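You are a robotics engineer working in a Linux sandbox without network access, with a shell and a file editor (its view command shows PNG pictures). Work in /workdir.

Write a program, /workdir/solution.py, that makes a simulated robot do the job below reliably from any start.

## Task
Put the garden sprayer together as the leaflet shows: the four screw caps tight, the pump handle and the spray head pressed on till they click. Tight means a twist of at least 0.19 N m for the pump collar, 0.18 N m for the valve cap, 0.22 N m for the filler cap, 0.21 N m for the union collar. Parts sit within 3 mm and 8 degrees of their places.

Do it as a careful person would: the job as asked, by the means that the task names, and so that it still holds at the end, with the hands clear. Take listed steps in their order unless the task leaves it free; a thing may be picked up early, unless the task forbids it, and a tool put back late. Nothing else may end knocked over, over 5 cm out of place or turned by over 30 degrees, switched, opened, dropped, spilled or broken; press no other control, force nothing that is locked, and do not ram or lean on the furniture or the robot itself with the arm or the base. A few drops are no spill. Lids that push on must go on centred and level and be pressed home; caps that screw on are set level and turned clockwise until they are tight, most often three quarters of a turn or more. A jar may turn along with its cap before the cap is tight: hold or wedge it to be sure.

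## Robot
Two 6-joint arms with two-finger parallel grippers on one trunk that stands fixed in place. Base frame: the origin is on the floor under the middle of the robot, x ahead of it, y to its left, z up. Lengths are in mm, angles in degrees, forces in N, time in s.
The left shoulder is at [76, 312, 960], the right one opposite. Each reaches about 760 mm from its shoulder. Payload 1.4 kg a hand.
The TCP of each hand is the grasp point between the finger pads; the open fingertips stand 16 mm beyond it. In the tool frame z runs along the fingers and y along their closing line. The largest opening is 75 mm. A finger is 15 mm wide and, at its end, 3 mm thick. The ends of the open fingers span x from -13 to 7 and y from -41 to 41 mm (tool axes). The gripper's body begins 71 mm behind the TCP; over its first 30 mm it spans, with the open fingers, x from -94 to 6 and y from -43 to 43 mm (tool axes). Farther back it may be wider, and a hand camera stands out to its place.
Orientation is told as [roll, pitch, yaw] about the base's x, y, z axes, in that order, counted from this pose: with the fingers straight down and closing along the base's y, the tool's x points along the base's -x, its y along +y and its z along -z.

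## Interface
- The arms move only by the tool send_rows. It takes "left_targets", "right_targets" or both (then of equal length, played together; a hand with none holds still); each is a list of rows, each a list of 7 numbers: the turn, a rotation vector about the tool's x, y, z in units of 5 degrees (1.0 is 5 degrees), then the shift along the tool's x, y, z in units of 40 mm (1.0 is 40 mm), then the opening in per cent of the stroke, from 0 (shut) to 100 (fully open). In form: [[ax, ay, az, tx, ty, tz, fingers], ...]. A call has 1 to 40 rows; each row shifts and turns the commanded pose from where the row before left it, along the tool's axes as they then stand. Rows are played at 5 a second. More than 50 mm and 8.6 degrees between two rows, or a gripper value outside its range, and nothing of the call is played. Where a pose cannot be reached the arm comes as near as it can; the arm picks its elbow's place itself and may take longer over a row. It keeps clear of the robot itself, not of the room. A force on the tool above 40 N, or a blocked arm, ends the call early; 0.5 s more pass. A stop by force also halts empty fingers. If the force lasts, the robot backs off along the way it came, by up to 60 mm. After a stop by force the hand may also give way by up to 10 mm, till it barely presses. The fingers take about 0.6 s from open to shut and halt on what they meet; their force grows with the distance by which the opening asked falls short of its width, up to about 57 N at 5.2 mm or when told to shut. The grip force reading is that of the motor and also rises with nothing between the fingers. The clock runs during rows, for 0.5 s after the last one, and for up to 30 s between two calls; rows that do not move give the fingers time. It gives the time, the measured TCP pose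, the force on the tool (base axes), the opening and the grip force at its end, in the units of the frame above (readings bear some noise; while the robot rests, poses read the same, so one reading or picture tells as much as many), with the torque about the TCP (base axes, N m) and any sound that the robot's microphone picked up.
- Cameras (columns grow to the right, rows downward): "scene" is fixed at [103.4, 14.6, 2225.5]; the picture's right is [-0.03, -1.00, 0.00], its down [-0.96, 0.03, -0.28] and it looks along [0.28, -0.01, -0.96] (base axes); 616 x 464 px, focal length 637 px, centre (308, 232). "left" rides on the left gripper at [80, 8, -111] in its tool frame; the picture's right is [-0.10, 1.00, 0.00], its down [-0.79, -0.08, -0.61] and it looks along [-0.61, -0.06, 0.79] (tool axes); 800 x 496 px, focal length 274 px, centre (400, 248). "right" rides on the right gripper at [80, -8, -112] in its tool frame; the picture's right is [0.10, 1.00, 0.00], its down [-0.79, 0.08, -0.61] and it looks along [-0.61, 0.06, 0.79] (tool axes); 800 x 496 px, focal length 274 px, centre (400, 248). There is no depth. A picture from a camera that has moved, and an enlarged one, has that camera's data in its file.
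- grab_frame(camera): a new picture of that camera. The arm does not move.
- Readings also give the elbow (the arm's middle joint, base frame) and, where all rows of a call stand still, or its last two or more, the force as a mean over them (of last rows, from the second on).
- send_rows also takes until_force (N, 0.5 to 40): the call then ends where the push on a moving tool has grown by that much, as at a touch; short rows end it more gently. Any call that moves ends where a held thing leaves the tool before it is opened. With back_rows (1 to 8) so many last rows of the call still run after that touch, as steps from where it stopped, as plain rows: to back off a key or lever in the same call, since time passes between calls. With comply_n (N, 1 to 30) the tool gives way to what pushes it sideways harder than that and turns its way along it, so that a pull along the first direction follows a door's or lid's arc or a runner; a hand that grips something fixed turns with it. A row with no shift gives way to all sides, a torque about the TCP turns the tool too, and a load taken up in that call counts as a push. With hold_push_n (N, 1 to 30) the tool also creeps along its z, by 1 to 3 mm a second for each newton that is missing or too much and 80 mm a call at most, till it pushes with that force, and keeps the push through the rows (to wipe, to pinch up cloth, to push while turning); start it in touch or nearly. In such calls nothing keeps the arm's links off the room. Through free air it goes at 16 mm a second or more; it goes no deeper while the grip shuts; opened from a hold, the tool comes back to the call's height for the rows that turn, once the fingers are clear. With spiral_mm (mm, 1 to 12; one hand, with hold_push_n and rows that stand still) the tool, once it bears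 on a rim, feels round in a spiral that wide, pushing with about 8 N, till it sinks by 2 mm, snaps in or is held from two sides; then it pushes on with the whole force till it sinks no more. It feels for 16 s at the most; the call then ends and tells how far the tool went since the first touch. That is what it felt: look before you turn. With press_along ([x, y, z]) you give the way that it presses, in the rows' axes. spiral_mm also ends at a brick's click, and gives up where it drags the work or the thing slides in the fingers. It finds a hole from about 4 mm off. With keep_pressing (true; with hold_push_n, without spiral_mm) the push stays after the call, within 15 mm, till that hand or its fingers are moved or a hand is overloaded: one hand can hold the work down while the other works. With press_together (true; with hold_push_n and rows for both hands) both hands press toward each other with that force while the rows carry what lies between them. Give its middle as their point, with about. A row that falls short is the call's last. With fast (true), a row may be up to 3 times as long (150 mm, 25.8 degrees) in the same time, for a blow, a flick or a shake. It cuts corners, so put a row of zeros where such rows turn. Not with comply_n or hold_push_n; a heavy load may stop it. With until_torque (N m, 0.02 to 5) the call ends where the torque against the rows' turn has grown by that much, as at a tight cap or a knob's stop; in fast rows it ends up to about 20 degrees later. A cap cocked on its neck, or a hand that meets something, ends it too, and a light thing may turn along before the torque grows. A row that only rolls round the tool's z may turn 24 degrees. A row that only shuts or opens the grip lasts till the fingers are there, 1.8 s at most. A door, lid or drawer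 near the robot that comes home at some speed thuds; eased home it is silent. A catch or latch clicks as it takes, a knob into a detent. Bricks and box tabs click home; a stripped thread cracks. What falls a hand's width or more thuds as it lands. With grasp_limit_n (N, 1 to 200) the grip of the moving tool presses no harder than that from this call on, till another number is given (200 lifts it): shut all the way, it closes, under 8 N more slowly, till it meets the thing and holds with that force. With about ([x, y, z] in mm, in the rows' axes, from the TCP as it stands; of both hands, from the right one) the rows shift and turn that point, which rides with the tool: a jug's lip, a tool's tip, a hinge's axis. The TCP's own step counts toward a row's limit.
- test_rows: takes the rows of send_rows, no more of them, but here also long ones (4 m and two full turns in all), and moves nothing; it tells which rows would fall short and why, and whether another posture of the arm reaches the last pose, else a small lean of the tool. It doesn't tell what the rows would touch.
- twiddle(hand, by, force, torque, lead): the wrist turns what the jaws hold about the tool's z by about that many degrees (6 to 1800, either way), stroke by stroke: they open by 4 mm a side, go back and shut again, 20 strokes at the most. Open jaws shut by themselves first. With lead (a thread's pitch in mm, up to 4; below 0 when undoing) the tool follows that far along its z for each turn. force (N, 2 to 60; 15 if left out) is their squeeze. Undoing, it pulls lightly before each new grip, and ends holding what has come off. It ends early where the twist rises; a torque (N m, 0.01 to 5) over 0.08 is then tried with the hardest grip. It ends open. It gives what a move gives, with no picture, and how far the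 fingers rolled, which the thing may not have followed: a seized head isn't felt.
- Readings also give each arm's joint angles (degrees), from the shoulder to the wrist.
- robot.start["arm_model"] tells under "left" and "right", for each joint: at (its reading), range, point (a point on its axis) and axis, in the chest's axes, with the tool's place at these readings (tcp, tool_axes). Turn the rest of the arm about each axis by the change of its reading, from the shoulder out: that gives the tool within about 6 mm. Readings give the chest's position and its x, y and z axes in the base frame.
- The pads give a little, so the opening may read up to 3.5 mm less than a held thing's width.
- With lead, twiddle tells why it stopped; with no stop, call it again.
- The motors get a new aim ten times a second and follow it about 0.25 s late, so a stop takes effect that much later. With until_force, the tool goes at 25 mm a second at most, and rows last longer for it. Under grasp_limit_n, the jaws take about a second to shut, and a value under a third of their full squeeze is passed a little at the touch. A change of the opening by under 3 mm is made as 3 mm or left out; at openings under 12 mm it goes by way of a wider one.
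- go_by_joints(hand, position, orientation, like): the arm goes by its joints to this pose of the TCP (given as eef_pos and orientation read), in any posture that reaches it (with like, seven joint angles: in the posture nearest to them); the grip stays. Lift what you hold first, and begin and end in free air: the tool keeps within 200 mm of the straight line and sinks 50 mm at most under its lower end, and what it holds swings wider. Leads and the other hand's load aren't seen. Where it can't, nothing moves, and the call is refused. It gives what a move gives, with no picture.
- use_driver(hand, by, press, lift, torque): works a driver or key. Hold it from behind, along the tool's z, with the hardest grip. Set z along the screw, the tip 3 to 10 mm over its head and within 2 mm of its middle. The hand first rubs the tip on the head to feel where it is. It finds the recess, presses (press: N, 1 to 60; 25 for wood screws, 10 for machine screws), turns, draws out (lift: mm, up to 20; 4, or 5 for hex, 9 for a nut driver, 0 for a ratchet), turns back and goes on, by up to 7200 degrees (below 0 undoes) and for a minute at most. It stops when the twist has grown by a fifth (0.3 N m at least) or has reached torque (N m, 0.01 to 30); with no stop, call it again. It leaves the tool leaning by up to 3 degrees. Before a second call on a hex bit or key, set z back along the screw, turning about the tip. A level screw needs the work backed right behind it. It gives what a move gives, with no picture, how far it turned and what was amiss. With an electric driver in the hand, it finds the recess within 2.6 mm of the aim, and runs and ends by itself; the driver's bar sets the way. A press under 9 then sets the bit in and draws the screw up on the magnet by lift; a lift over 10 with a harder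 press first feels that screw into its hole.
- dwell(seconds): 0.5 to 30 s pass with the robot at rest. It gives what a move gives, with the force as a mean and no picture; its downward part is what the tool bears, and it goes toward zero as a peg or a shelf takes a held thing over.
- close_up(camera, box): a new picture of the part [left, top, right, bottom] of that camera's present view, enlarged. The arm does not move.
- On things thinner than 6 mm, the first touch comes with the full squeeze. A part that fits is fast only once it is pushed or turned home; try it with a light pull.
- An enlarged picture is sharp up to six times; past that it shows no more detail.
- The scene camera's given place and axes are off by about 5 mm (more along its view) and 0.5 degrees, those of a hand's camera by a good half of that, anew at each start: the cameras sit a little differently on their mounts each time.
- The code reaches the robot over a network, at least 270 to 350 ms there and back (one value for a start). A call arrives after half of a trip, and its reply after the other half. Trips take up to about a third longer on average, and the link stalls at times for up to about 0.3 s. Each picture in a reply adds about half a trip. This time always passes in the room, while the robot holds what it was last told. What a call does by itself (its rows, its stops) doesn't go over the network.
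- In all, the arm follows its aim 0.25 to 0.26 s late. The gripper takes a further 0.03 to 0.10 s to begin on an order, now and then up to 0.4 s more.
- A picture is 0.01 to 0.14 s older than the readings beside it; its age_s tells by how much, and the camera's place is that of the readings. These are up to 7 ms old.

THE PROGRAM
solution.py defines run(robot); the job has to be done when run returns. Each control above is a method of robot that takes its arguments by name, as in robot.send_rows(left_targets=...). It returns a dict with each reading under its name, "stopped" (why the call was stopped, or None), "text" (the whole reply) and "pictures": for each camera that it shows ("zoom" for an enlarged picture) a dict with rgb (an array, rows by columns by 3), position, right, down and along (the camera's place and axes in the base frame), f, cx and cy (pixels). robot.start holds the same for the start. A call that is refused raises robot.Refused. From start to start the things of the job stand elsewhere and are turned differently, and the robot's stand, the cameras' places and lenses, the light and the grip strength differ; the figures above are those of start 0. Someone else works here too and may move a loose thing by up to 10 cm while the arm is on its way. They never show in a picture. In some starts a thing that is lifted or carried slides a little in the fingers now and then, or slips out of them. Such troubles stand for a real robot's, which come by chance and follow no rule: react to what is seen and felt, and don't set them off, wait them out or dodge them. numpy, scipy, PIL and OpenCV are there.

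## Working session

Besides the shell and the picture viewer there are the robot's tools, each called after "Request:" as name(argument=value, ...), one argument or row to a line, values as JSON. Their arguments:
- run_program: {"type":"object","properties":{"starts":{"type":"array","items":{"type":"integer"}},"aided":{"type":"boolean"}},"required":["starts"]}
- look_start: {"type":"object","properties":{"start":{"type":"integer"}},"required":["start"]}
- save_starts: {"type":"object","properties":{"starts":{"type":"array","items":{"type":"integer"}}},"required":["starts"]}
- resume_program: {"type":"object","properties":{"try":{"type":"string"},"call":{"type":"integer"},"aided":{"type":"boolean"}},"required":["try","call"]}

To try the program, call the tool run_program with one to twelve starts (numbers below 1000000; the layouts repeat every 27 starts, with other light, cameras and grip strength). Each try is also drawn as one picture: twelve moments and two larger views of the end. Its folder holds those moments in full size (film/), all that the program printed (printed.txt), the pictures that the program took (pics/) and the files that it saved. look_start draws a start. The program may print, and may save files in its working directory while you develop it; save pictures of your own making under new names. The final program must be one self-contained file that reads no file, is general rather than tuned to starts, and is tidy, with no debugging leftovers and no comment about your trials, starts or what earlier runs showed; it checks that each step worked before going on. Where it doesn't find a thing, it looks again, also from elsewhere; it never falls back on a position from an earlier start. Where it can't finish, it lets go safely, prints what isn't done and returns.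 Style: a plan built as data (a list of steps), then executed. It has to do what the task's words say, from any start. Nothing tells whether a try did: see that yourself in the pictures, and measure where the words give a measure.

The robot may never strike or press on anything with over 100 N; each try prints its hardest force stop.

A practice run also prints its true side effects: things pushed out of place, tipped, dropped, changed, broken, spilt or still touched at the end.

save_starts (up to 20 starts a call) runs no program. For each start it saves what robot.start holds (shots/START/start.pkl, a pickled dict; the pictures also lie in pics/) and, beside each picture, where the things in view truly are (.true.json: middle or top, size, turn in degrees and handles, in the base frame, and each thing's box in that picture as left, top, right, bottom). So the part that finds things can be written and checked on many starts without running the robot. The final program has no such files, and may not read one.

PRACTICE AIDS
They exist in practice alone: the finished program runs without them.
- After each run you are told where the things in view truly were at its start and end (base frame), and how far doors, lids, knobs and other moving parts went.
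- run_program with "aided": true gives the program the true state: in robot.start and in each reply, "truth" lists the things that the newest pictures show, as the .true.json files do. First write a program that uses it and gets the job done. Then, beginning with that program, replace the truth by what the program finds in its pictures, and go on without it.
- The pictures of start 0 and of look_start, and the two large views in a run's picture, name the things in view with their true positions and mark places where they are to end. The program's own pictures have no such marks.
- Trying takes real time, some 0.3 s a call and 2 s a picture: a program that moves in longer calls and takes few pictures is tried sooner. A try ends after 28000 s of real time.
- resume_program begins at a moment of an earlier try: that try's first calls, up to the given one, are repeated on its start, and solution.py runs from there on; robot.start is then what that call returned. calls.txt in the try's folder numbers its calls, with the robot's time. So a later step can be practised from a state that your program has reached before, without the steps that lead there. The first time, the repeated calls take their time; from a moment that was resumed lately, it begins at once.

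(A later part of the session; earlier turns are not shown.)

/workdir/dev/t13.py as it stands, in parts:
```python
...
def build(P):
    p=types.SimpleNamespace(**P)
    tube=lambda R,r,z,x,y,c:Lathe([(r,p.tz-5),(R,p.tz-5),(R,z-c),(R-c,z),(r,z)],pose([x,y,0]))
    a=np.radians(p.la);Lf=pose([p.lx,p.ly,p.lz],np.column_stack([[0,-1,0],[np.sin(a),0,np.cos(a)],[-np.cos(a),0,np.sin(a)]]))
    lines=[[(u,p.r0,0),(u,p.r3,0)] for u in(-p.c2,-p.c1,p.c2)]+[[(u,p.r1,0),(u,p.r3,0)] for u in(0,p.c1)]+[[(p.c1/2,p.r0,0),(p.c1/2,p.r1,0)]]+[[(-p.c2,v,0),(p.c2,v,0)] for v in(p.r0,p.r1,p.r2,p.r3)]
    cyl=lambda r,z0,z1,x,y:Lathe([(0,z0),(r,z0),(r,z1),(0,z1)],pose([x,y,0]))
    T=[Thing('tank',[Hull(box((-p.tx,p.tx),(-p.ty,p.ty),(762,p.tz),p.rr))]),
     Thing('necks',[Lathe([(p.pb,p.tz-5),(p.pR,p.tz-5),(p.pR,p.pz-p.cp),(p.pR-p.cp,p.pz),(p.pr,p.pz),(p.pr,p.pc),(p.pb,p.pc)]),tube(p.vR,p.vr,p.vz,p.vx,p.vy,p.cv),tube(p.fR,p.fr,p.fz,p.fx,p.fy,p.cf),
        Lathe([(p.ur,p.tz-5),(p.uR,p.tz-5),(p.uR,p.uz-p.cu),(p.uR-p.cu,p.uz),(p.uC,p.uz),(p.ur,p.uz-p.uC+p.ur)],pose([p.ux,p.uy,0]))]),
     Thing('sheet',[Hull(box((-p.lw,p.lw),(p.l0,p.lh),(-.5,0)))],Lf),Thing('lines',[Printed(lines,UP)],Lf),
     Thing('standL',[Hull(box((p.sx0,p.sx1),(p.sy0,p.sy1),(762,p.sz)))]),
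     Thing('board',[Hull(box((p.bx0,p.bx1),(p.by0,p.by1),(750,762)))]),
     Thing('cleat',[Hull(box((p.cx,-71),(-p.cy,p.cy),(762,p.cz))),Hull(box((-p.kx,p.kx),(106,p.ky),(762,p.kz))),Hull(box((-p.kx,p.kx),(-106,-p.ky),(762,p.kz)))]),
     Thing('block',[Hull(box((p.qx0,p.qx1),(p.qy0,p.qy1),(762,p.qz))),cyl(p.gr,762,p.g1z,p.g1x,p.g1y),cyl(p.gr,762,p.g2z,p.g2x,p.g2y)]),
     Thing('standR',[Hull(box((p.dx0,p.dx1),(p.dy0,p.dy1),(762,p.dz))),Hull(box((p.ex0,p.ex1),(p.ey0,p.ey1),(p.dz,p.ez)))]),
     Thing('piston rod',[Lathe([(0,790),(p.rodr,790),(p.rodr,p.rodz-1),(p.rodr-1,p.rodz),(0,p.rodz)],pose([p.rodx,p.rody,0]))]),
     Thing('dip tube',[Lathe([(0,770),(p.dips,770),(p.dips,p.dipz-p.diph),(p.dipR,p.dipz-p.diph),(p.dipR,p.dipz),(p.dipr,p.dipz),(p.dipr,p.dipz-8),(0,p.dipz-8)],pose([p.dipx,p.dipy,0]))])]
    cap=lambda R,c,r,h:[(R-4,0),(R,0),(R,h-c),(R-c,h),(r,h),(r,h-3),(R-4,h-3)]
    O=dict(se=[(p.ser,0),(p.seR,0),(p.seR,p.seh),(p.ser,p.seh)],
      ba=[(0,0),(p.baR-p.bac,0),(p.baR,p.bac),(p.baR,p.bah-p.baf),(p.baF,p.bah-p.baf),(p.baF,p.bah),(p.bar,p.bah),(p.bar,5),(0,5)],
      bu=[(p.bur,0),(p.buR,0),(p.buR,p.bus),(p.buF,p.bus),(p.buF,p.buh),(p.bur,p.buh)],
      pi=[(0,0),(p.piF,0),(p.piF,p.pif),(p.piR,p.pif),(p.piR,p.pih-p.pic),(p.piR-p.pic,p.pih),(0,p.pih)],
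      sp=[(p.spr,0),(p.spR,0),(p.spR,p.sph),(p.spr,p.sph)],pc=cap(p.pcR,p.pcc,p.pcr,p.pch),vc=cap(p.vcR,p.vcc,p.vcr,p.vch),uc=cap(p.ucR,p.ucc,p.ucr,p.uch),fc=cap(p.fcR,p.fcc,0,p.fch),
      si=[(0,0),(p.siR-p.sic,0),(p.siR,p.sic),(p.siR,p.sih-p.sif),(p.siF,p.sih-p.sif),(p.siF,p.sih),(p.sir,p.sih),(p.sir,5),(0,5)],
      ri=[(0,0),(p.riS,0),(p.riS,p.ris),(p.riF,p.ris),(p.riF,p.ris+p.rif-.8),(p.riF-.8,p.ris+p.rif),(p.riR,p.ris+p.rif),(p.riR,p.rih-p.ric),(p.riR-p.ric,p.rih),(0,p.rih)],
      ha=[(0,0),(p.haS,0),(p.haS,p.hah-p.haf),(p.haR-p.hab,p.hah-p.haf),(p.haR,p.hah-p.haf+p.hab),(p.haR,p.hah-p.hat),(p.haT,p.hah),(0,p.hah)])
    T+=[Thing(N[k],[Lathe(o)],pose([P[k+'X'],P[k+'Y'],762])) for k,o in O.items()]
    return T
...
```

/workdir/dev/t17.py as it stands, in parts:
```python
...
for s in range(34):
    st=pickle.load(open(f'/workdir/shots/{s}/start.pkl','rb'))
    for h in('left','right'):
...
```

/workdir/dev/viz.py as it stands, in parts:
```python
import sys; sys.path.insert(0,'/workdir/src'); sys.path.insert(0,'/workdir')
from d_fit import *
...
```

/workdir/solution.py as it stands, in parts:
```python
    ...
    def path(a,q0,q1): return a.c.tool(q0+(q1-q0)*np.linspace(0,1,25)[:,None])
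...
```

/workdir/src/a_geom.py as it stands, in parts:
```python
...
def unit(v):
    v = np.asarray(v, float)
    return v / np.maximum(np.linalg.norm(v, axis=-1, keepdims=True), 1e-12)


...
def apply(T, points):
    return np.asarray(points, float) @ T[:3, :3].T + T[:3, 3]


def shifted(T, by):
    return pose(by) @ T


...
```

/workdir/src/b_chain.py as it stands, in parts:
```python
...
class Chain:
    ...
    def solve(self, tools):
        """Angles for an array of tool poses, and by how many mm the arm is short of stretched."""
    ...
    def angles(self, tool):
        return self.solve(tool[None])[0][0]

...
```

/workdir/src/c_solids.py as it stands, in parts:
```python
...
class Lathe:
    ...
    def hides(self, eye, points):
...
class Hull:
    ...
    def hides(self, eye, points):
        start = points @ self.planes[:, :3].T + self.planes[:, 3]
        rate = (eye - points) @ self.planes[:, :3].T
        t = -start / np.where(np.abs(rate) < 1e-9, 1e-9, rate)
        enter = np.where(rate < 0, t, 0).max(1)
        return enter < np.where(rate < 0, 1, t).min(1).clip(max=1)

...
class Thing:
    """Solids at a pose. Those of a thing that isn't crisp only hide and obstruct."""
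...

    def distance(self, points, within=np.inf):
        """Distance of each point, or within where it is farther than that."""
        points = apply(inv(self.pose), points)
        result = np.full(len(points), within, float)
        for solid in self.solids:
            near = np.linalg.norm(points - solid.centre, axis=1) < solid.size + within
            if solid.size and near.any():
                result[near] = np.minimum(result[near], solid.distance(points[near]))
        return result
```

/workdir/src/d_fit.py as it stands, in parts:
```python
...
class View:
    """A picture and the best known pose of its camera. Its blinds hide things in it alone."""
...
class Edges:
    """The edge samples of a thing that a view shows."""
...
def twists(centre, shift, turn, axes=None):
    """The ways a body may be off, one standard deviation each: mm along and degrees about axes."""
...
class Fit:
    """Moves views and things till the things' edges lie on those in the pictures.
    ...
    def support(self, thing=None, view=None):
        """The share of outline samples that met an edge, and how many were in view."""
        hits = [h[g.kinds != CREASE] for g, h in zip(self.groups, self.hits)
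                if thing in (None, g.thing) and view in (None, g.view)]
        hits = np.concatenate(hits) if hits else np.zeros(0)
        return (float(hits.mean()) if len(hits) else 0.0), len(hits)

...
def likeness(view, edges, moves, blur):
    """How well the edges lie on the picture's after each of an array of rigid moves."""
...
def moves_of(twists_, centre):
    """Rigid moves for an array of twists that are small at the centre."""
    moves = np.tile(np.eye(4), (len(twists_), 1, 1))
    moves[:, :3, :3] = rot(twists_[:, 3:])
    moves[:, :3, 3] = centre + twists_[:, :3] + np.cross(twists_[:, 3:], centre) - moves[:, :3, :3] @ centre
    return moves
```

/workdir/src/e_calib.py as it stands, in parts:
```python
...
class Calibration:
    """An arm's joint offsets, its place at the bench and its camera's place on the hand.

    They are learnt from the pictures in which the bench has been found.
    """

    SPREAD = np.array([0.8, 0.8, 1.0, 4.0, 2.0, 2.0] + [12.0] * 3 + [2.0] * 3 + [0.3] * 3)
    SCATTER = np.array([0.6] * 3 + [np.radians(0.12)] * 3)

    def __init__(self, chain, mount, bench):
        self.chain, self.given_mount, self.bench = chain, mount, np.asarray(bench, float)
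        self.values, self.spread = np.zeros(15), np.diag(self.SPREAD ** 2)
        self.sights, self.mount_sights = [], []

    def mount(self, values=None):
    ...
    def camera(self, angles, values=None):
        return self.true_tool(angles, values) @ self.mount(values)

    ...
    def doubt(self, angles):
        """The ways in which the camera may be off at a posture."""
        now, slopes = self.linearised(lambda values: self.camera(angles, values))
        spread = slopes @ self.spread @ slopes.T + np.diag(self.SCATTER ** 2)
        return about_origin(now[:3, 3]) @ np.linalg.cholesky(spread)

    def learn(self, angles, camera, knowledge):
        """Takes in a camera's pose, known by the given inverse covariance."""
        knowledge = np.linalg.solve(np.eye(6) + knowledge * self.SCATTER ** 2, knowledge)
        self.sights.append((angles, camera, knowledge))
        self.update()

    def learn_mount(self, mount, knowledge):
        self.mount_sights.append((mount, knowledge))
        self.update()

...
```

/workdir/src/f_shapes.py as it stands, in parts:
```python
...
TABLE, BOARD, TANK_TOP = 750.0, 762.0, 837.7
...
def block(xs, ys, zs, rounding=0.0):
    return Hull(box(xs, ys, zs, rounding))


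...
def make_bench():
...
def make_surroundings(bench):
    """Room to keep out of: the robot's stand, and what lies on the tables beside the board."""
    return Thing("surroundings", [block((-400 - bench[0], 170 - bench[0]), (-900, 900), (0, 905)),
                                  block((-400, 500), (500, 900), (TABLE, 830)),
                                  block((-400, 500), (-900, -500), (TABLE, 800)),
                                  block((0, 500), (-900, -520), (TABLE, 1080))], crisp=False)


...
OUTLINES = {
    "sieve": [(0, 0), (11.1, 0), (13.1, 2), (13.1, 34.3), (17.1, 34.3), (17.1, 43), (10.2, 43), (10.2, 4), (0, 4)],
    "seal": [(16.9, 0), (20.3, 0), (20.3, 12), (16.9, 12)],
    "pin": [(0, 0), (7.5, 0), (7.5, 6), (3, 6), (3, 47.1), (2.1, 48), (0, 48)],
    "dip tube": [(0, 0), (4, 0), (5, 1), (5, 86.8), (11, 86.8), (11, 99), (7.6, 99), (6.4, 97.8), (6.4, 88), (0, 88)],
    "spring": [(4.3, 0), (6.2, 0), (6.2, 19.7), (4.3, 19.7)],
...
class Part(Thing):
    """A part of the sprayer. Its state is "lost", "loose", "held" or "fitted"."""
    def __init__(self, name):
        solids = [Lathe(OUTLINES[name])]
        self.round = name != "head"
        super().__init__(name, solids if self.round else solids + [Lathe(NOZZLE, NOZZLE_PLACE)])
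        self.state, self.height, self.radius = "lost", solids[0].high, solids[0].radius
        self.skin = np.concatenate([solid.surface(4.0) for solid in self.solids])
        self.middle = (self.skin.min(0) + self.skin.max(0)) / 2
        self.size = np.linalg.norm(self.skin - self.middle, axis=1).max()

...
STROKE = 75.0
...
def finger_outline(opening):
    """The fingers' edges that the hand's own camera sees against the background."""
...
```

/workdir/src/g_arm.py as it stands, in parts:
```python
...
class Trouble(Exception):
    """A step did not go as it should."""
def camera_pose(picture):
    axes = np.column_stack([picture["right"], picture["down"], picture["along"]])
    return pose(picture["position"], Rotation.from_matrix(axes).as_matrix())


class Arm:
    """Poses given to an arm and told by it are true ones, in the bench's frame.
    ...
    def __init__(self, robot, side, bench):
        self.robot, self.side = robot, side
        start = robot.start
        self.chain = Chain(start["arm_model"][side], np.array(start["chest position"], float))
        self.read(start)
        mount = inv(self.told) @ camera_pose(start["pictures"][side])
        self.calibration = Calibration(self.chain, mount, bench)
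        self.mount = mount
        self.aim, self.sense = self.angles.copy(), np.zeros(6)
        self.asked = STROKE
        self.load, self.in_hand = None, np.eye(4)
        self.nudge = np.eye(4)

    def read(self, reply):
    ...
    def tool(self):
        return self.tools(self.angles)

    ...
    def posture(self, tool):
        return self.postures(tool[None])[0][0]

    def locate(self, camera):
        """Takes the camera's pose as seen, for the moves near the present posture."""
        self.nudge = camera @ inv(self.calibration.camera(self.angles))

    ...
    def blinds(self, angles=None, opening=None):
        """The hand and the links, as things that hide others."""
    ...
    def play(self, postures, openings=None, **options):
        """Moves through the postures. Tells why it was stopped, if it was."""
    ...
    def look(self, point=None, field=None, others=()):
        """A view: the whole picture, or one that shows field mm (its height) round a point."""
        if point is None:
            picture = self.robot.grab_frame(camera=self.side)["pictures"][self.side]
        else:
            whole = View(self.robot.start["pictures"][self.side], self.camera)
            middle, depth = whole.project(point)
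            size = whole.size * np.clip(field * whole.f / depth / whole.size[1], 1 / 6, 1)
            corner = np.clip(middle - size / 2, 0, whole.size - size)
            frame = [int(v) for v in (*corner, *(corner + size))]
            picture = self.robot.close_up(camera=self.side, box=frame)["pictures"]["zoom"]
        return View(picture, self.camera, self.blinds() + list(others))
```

```bash
cd /workdir && python - <<'E'
s=open('src/c_solids.py').read()
a=s.index('    def distance(self, points, within=np.inf):')
s=s[:a]+'''    def distance(self, points, within):
        """Distance of each point, or its value of within where it is farther than that."""
        points = apply(inv(self.pose), points)
        result = np.broadcast_to(within, len(points)).astype(float)
        for solid in self.solids:
            if solid.size:
                offsets = points - solid.centre
                near = np.nonzero(np.einsum("ij,ij->i", offsets, offsets) < (solid.size + within) ** 2)[0]
                if len(near):
                    result[near] = np.minimum(result[near], solid.distance(points[near]))
        return result
'''
open('src/c_solids.py','w').write(s)
s=open('src/g_arm.py').read()
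s=s.replace('''        mount = inv(self.told) @ camera_pose(start["pictures"][side])
        self.calibration = Calibration(self.chain, mount, bench)
        self.mount = mount
''','''        self.first_picture = start["pictures"][side]
        self.mount = inv(self.told) @ camera_pose(self.first_picture)
        self.calibration = Calibration(self.chain, self.mount, bench)
''').replace('View(self.robot.start["pictures"][self.side], self.camera)','View(self.first_picture, self.camera)')
open('src/g_arm.py','w').write(s)
s=open('src/e_calib.py').read()
s=s.replace("[12.0] * 3 + [2.0] * 3 + [0.3] * 3","[12.0] * 3 + [2.0, 2.0, 3.5] + [0.3] * 3")
open('src/e_calib.py','w').write(s)
E
cat > src/h_cell.py <<'E'
from g_arm import *

# --------------------------------------------------------------------------------------
# The workcell: both arms at the bench, the room that they have, and what they see
# --------------------------------------------------------------------------------------


def search(view, things, ways, members):
    """Finds things from far off. The members (the view, or the things) move in the given ways."""
    random = np.random.default_rng(0)
    sign = -1 if view in members else 1
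    edges = [Edges(view, thing, things, 14) for thing in things if thing.crisp]
    centre = view.eye if view in members else np.array([0, 0, BOARD])
    guesses = random.normal(size=(4000, ways.shape[1])) * 1.1
    for blur, keep, jitter in ((7, 60, 0.25), (3.5, 20, 0.1), (2, 2, 0)):
        scores = likeness(view, edges, moves_of(sign * guesses @ ways.T, centre), blur)
        best = guesses[np.argsort(0.002 * np.sum(guesses ** 2, 1) - scores)[:keep]]
        guesses = np.vstack([best] + [best + jitter * random.normal(size=best.shape) * random.random((keep, 1))
                                      for _ in range(1500 // keep)])
    move = moves_of(best[:1] @ ways.T, centre)[0]
    for member in members:
        member.pose = move @ member.pose


def find_bench(robot):
    """Where the tank stands in the base frame, from the scene camera."""
    picture = robot.start["pictures"]["scene"]
    for _ in range(3):
        best = 0.0, None
        for x, y in ((x, y) for x in (440, 540, 640) for y in (-200, -70, 60, 190)):
            things = make_bench()
            view = View(picture, shifted(camera_pose(picture), [-x, -y, 0]))
            search(view, things, twists(view.eye, [40, 50, 0], 0), [view])
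            fit = Fit([view], things, [([view], twists(view.eye, 10, 0.5))], (12, 6), step=4)
            best = max(best, (fit.support()[0], view), key=lambda found: found[0])
        if best[0] > 0.35:
            centre = np.array([0, 0, TANK_TOP])
            return (apply(camera_pose(picture) @ inv(best[1].pose), centre) - centre) * [1, 1, 0]
        picture = robot.grab_frame(camera="scene")["pictures"]["scene"]
    raise Trouble("the sprayer's bench isn't in sight")


class Cell:
    def __init__(self, robot):
        origin = find_bench(robot)
        self.bench = make_bench()
        self.surroundings = make_surroundings(origin)
        self.parts = {name: Part(name) for name in OUTLINES}
        self.arms = [Arm(robot, side, origin) for side in ("left", "right")]
        self.unseen = Thing("unseen", [block((-260, 200), (-480, 480), (TABLE, 905))], crisp=False)
        self.random = np.random.default_rng(1)

    def other(self, arm):
        return self.arms[arm is self.arms[0]]

    def things(self, *without):
        return self.bench + [p for p in self.parts.values() if p.state != "lost" and p not in without]

    # ---- room to move

    def clearance(self, arm, postures, opening=None, load=None, without=(), alone=False, enough=25.0):
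        """The room that an arm has in each of the postures, with a load (part, pose in the hand)."""
        postures = np.atleast_2d(postures)
        balls = arm.balls(postures, arm.opening if opening is None else opening)
        if load:
            skin = apply(load[1], load[0].skin[::1 + len(load[0].skin) // 150])
            tools = arm.tools(postures)
            skin = skin @ np.swapaxes(tools[:, :3, :3], 1, 2) + tools[:, None, :3, 3]
            balls = np.concatenate([np.pad(skin, ((0, 0), (0, 0), (0, 1))), balls], 1)
            without = (*without, load[0])
        centres, radii = balls[..., :3].reshape(-1, 3), balls[..., 3].ravel()
        room = radii + enough
        for thing in self.things(*without) + [self.unseen] * bool(self.unseen):
            room = np.minimum(room, thing.distance(centres, radii + enough))
        hand = np.tile(np.arange(balls.shape[1]) < balls.shape[1] - 11, len(balls))
        room[hand] = np.minimum(room[hand], self.surroundings.distance(centres[hand], radii[hand] + enough))
        room = room - radii
        if not alone:
            other = self.other(arm)
            theirs = other.balls(other.angles[None], other.opening)[0]
            near = np.nonzero(cdist(centres, theirs[-60:, :3]).min(1) < 160)[0]
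            apart = (cdist(centres[near], theirs[:, :3]) - theirs[:, 3]).min(1) - radii[near]
            room[near] = np.minimum(room[near], apart - 12)
        return room.reshape(len(postures), -1).min(1)

    def between(self, arm, a, b, pace):
        """Postures from a to b along a straight line of the joints, pace mm apart at the most."""
        tools = arm.chain.tool(np.linspace(a, b, 9))
        length = sum(max(distance, 3 * turn) for distance, turn in map(gap, tools, tools[1:]))
        return np.linspace(a, b, 2 + int(length / pace))[1:]

    def route(self, arm, goal, margin):
        """Corners of a way through free air to a posture, or None."""
        load = (arm.load, arm.in_hand) if arm.load else None
        ends = np.array([arm.angles, goal])
        at_ends = self.clearance(arm, ends, load=load, enough=margin + 1)

        def free(a, b):
            way = self.between(arm, a, b, 12.0)
            away = np.abs(way[:, None] - ends).max(2)
            needed = np.minimum(margin, np.min(at_ends - 1 + 0.8 * away, axis=1))
            return all((self.clearance(arm, way[i::3], load=load, enough=margin + 1) >= needed[i::3]).all()
                       for i in range(min(3, len(way))))

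        if free(*ends):
            return [goal]
        trees = [[[ends[0]]], [[goal]]]
        low, high = arm.chain.limits[:, 0] + 6, arm.chain.limits[:, 1] - 6
        low[2] = 12
        for attempt in range(400):
            grown, facing = trees[attempt % 2], trees[1 - attempt % 2]
            stem = grown[self.random.integers(len(grown))] if attempt > 20 else grown[0]
            shift = self.random.normal(size=3) * 40 + UP * self.random.uniform(0, 120)
            tip = arm.posture(shifted(arm.tools(stem[-1]), shift))
            tip += self.random.random() * (ends[1 - attempt % 2] - tip) * 0.4 * (attempt % 4 > 1)
            tip = np.clip(tip + self.random.normal(size=6) * min(attempt, 60) / 4, low, high)
            if not free(stem[-1], tip):
                continue
            grown.append(stem + [tip])
            for branch in sorted(facing, key=lambda way: np.abs(way[-1] - tip).max())[:2]:
                if free(tip, branch[-1]):
                    corners = (grown[-1] + branch[::-1])[::-1 if attempt % 2 else 1]
                    for i in range(len(corners) - 2, 0, -1):
                        if free(corners[i - 1], corners[i + 1]):
                            del corners[i]
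                    return corners[1:]
        return None

    def travel(self, arm, tool, margin=15.0, opening=None):
        """Moves an arm through free air to a pose; the fingers go to the opening at its end."""
        arm.nudge = np.eye(4)
        for _ in range(3):
            corners = self.route(arm, arm.posture(tool), margin)
            if corners is None:
                raise Trouble(f"the {arm.side} arm has no free way")
            postures = []
            for a, b in zip([arm.angles] + corners, corners):
                count = len(self.between(arm, a, b, 18.0 if arm.load else 26.0)) + 1
                shares = (1 - np.cos(np.linspace(0, np.pi, count + 1)[1:])) / 2
                postures += list(a + shares[:, None] * (b - a)) + [b]
            openings = [arm.asked] * (len(postures) - 1) + [arm.asked if opening is None else opening] * 2
            stopped = arm.play(postures + postures[-1:], openings)
            log("travel", arm.side, len(corners), len(postures), np.round(gap(arm.tool, tool), 2), stopped)  #D
            if not stopped and gap(arm.tool, tool)[0] < 10:
                return
        raise Trouble(f"the {arm.side} arm doesn't get where it should")

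    # ---- seeing

    def viewpoint(self, arm, target, cost, room=25.0, keep_off=None, sights=None, distances=(220, 400)):
        """A tool pose from which the arm's camera sees the target, with the least cost.

        The cost is a function of the directions of sight, the distances and the postures.
        """
        count, random = 3000, self.random
        bearing, dip = random.uniform(-np.pi, np.pi, count), np.radians(random.uniform(5, 85, count))
        sight = np.column_stack([np.cos(dip) * np.cos(bearing), np.cos(dip) * np.sin(bearing), -np.sin(dip)])
        side = np.column_stack([-np.sin(bearing), np.cos(bearing), 0 * dip])
        cameras = np.stack([side, np.cross(sight, side), sight], -1)
        cameras = (cameras @ rot(np.outer(random.uniform(-0.9, 0.9, count), UP))
                   @ rot(np.column_stack([random.uniform(-0.55, -0.3, count), random.uniform(-0.3, 0.3, count), 0 * dip])))
        distance = random.uniform(*distances, count)
        tools = np.tile(np.eye(4), (count, 1, 1))
        tools[:, :3, :3], tools[:, :3, 3] = cameras, target - sight * distance[:, None]
        tools = tools @ inv(arm.mount)
        postures, slack = arm.postures(tools)
        costs = cost(sight, distance, postures) + np.abs(postures - arm.angles).max(1) / 300
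        sights = np.array([target]) if sights is None else sights
        hiding = self.things() + self.other(arm).blinds() if keep_off is None else keep_off[1]
        best = 0.0, None
        for batch in np.array_split([i for i in np.argsort(costs) if slack[i] > 8][:400], 20):
            if not len(batch):
                break
            for i in batch[self.clearance(arm, postures[batch], alone=keep_off is not None, enough=room + 1) > room]:
                if keep_off and self.nearest(arm, postures[i], keep_off[0]) < room + 10:
                    continue
                eye = (tools[i] @ arm.mount)[:3, 3]
                near = sights + 12 * unit(eye - sights)
                seen = 1 - np.any([thing.hides(eye, near) for thing in hiding], axis=0).mean()
                best = max(best, (seen - costs[i] / 4 + 100, tools[i]), key=lambda found: found[0])
                if seen == 1:
                    return best[1]
        return best[1]

    def nearest(self, arm, posture, balls):
        mine = arm.balls(posture[None], arm.opening)[0]
        return (cdist(mine[:, :3], balls[:, :3]) - balls[:, 3] - mine[:, 3:]).min()

    def observe(self, shots, free=(), reaches=(3.0, 1.5, 0.8), learn=True):
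        """Takes pictures and fits the cameras and the free things, given with their ways, to them.

        A shot is an arm and the (point, field) of each of its pictures.
        """
        views, freedoms = {}, [([thing], ways) for thing, ways in free]
        for arm, frames in shots:
            views[arm] = [arm.look(point, field, self.other(arm).blinds()) for point, field in frames]
            freedoms.append((views[arm] + [arm.load] * bool(arm.load), arm.calibration.doubt(arm.angles)))
        shown = self.bench + [p for p in self.parts.values() if p.state == "fitted" and p.known]
        shown += [thing for thing, _ in free if thing not in shown]
        fit = Fit(sum(views.values(), []), shown, freedoms, reaches, [t for t in self.things() if t not in shown])
        for arm, (view, *_) in views.items():
            if learn:
                arm.calibration.learn(arm.angles, view.pose, fit.knowledge(view))
            arm.locate(view.pose)
            if arm.load:
                arm.in_hand = inv(arm.tool) @ arm.load.pose
        draw(fit)  #D
        return fit

    def calibrate(self, arm):
        """Finds the camera on the hand by the fingers, and the arm at the bench by a few views."""
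        middle, seen = np.array([20.0, 0, 830]), []
        for attempt in range(9):
            def cost(sight, distance, postures):
                novelty = sum(np.exp(-np.sum((postures - old)[:, 3:] ** 2, 1) / 2500) for old in seen)
                return novelty + np.abs(sight[:, 2] + 0.75) + np.abs(distance - 330) / 300 + np.maximum(0.4 - sight[:, 0], 0)
            room = 25 if seen else 45
            self.travel(arm, self.viewpoint(arm, middle, cost, room), room - 5, STROKE)
            if not arm.calibration.mount_sights:
                self.find_fingers(arm)
            view = arm.look(middle, 420, self.other(arm).blinds())
            ways = arm.calibration.doubt(arm.angles)
            search(view, self.bench, ways, [view])
            Fit([view], self.bench, [([view], ways / 2)], (8, 4))
            fit = Fit([view], self.bench, [([view], ways)], (2, 1.2))
            log("calibrate", arm.side, fit.support(), np.round(gap(view.pose, arm.camera), 2))  #D
            draw(fit)  #D
            if fit.support()[0] > 0.5:
                arm.calibration.learn(arm.angles, view.pose, fit.knowledge(view))
                seen.append(arm.angles)
            if len(seen) >= 4 and arm.calibration.mount_sights:
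                log(arm.calibration.values)  #D
                return
        raise Trouble(f"the {arm.side} hand's camera doesn't find the bench")

    def find_fingers(self, arm):
        view = arm.look(apply(arm.tool, [0, 0, -15]), 110)
        view.pose, view.blinds = arm.calibration.given_mount, []
        fingers = finger_outline(arm.opening)
        fit = Fit([view], [fingers], [([view], twists(view.eye, 3.0, 0.3))], (7, 3, 1.5, 0.8), step=3)
        log("fingers", fit.support(), view.eye - arm.calibration.given_mount[:3, 3])  #D
        if fit.support()[0] > 0.75:
            knowledge = fit.knowledge(view)
            scatter = np.array([0.7] * 3 + [0.005] * 3) ** 2
            arm.calibration.learn_mount(view.pose, np.linalg.solve(np.eye(6) + knowledge * scatter, knowledge))
            arm.mount = view.pose
E
sed -i 's/^from g_arm import \*/from g_arm import *\nfrom scipy.spatial.distance import cdist\nfrom hooks import log, draw  #D/' src/h_cell.py
cat > src/hooks.py <<'E'
"""Development only: logging and overlays."""
import time, numpy as np, cv2, os
np.set_printoptions(precision=2, suppress=True, linewidth=220, legacy='1.25')
S=dict(t0=time.time(),n=0,calls=0,f=None,draw=True)
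def log(*a):
    if S['f'] is None: S['f']=open('log.txt','a')
    print('[%4.0f %3.0f c%d]'%(time.time()-S['t0'],time.process_time(),S['calls']),*[round(x,2) if isinstance(x,float) else x for x in a],file=S['f'],flush=True)
def draw(fit,tag=''):
    if not S['draw']: return
    ims=[]
    for v in fit.views:
        im=(255*(v.rgb/255.)**.75).astype('u1')
        for g,h in zip(fit.groups,fit.hits):
            if g.view is v:
                for p,k in zip(g.pixels.astype(int),h): im[max(p[1]-1,0):p[1]+1,max(p[0]-1,0):p[0]+1]=(0,255,0) if k else (255,0,255)
        ims.append(cv2.resize(im,(800,496)))
    ims+=[0*ims[0]]*(len(ims)%2 if len(ims)>1 else 0)
    im=ims[0] if len(ims)==1 else np.vstack([np.hstack(ims[i:i+2]) for i in range(0,len(ims),2)])
    os.makedirs('dbg',exist_ok=True);S['n']+=1
    cv2.imwrite('dbg/%03d.jpg'%S['n'],im[...,::-1],[cv2.IMWRITE_JPEG_QUALITY,88]);log('  pic',S['n'],tag)
class Counted:
    def __init__(s,r): s.r=r;s.start=r.start;s.Refused=r.Refused
    def __getattr__(s,n):
        f=getattr(s.r,n)
        def g(**k):
            S['calls']+=1;r=f(**k);S['last']=r;return r
        return g
    def __getstate__(s): return {}
    def __setstate__(s,d): pass
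E
sed -i 's/self.state, self.height, self.radius = "lost", solids\[0\].high, solids\[0\].radius/self.state, self.known = "lost", False\n        self.height, self.radius = solids[0].high, solids[0].radius/' src/f_shapes.py
cd dev && cat > t18.py <<'E'
import sys,pickle,json,types,time;sys.path.insert(0,'/workdir/src')
from h_cell import *
for s in range(0,34):
    st=pickle.load(open(f'/workdir/shots/{s}/start.pkl','rb'))
    j=json.load(open(f'/workdir/shots/{s}/pics/000_scene.true.json'));j=j if isinstance(j,list) else j['things']
    rod=[t for t in j if t['name']=='piston rod']
    t=time.time()
    try: b=find_bench(types.SimpleNamespace(start=st))
    except Exception as e: print(s,'fail',repr(e));continue
    print(s,b.round(),(b[:2]-np.array(rod[0]['centre'][:2])+[60,195]).round() if rod else None,round(time.time()-t,1),end=' | ')
E
python t18.py
```

```text
0 [589. -37.  -0.] [-11.  -4.] 5.6 | 1 [506. -83.   0.] [ 6. -0.] 6.0 | 2 [ 608. -132.   -0.] [8. 1.] 6.0 | 3 [439.  17.   0.] [-11.   0.] 5.1 | 4 [ 554. -129.    0.] [4. 4.] 5.7 | 5 [546. -38.  -0.] [-4. -5.] 5.3 | 6 [500.  14.  -0.] [-0. -3.] 5.2 | 7 [586. -43.  -0.] [-14. -10.] 5.7 | 8 [ 494. -134.   -0.] [-6. -1.] 5.4 | 9 [ 518. -132.    0.] [18.  1.] 5.5 | 10 [506.  10.  -0.] [ 6. -7.] 6.0 | 11 [539. -81.   0.] [-11.   2.] 6.2 | 12 [ 555. -190.    0.] [ 5. -7.] 5.7 | 13 [555. -38.   0.] [ 5. -5.] 5.6 | 14 [557. -91.   0.] [ 7. -8.] 6.2 | 15 [458. -75.  -0.] [8. 8.] 5.7 | 16 [539. -24.  -0.] [-11.   9.] 6.5 | 17 [503. -87.  -0.] [ 3. -4.] 5.9 | 18 [596.  15.   0.] [-4. -2.] 6.1 | 19 [ 557. -130.    0.] [7. 3.] 6.3 | 20 [507. -94.   0.] [  7. -11.] 5.9 | 21 [ 547. -141.   -0.] [-3. -8.] 5.8 | 22 [ 532. -120.   -0.] [-18.  13.] 5.2 | 23 [501.  15.   0.] [ 1. -2.] 5.7 | 24 [551.  18.  -0.] [1. 1.] 6.5 | 25 [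 542. -134.    0.] [-8. -1.] 6.3 | 26 [510.  14.  -0.] [10. -3.] 6.6 | 27 [592. -21.  -0.] [-8. 12.] 6.4 | 28 [506. -80.  -0.] [6. 3.] 6.2 | 29 [ 594. -140.   -0.] [-6. -7.] 6.5 | 30 [437.  19.  -0.] [-13.   2.] 5.8 | 31 [ 545. -131.    0.] [-5.  2.] 5.9 | 32 [554. -35.  -0.] [ 4. -2.] 6.3 | 33 [494.  18.  -0.] [-6.  1.] 5.9 | 
```

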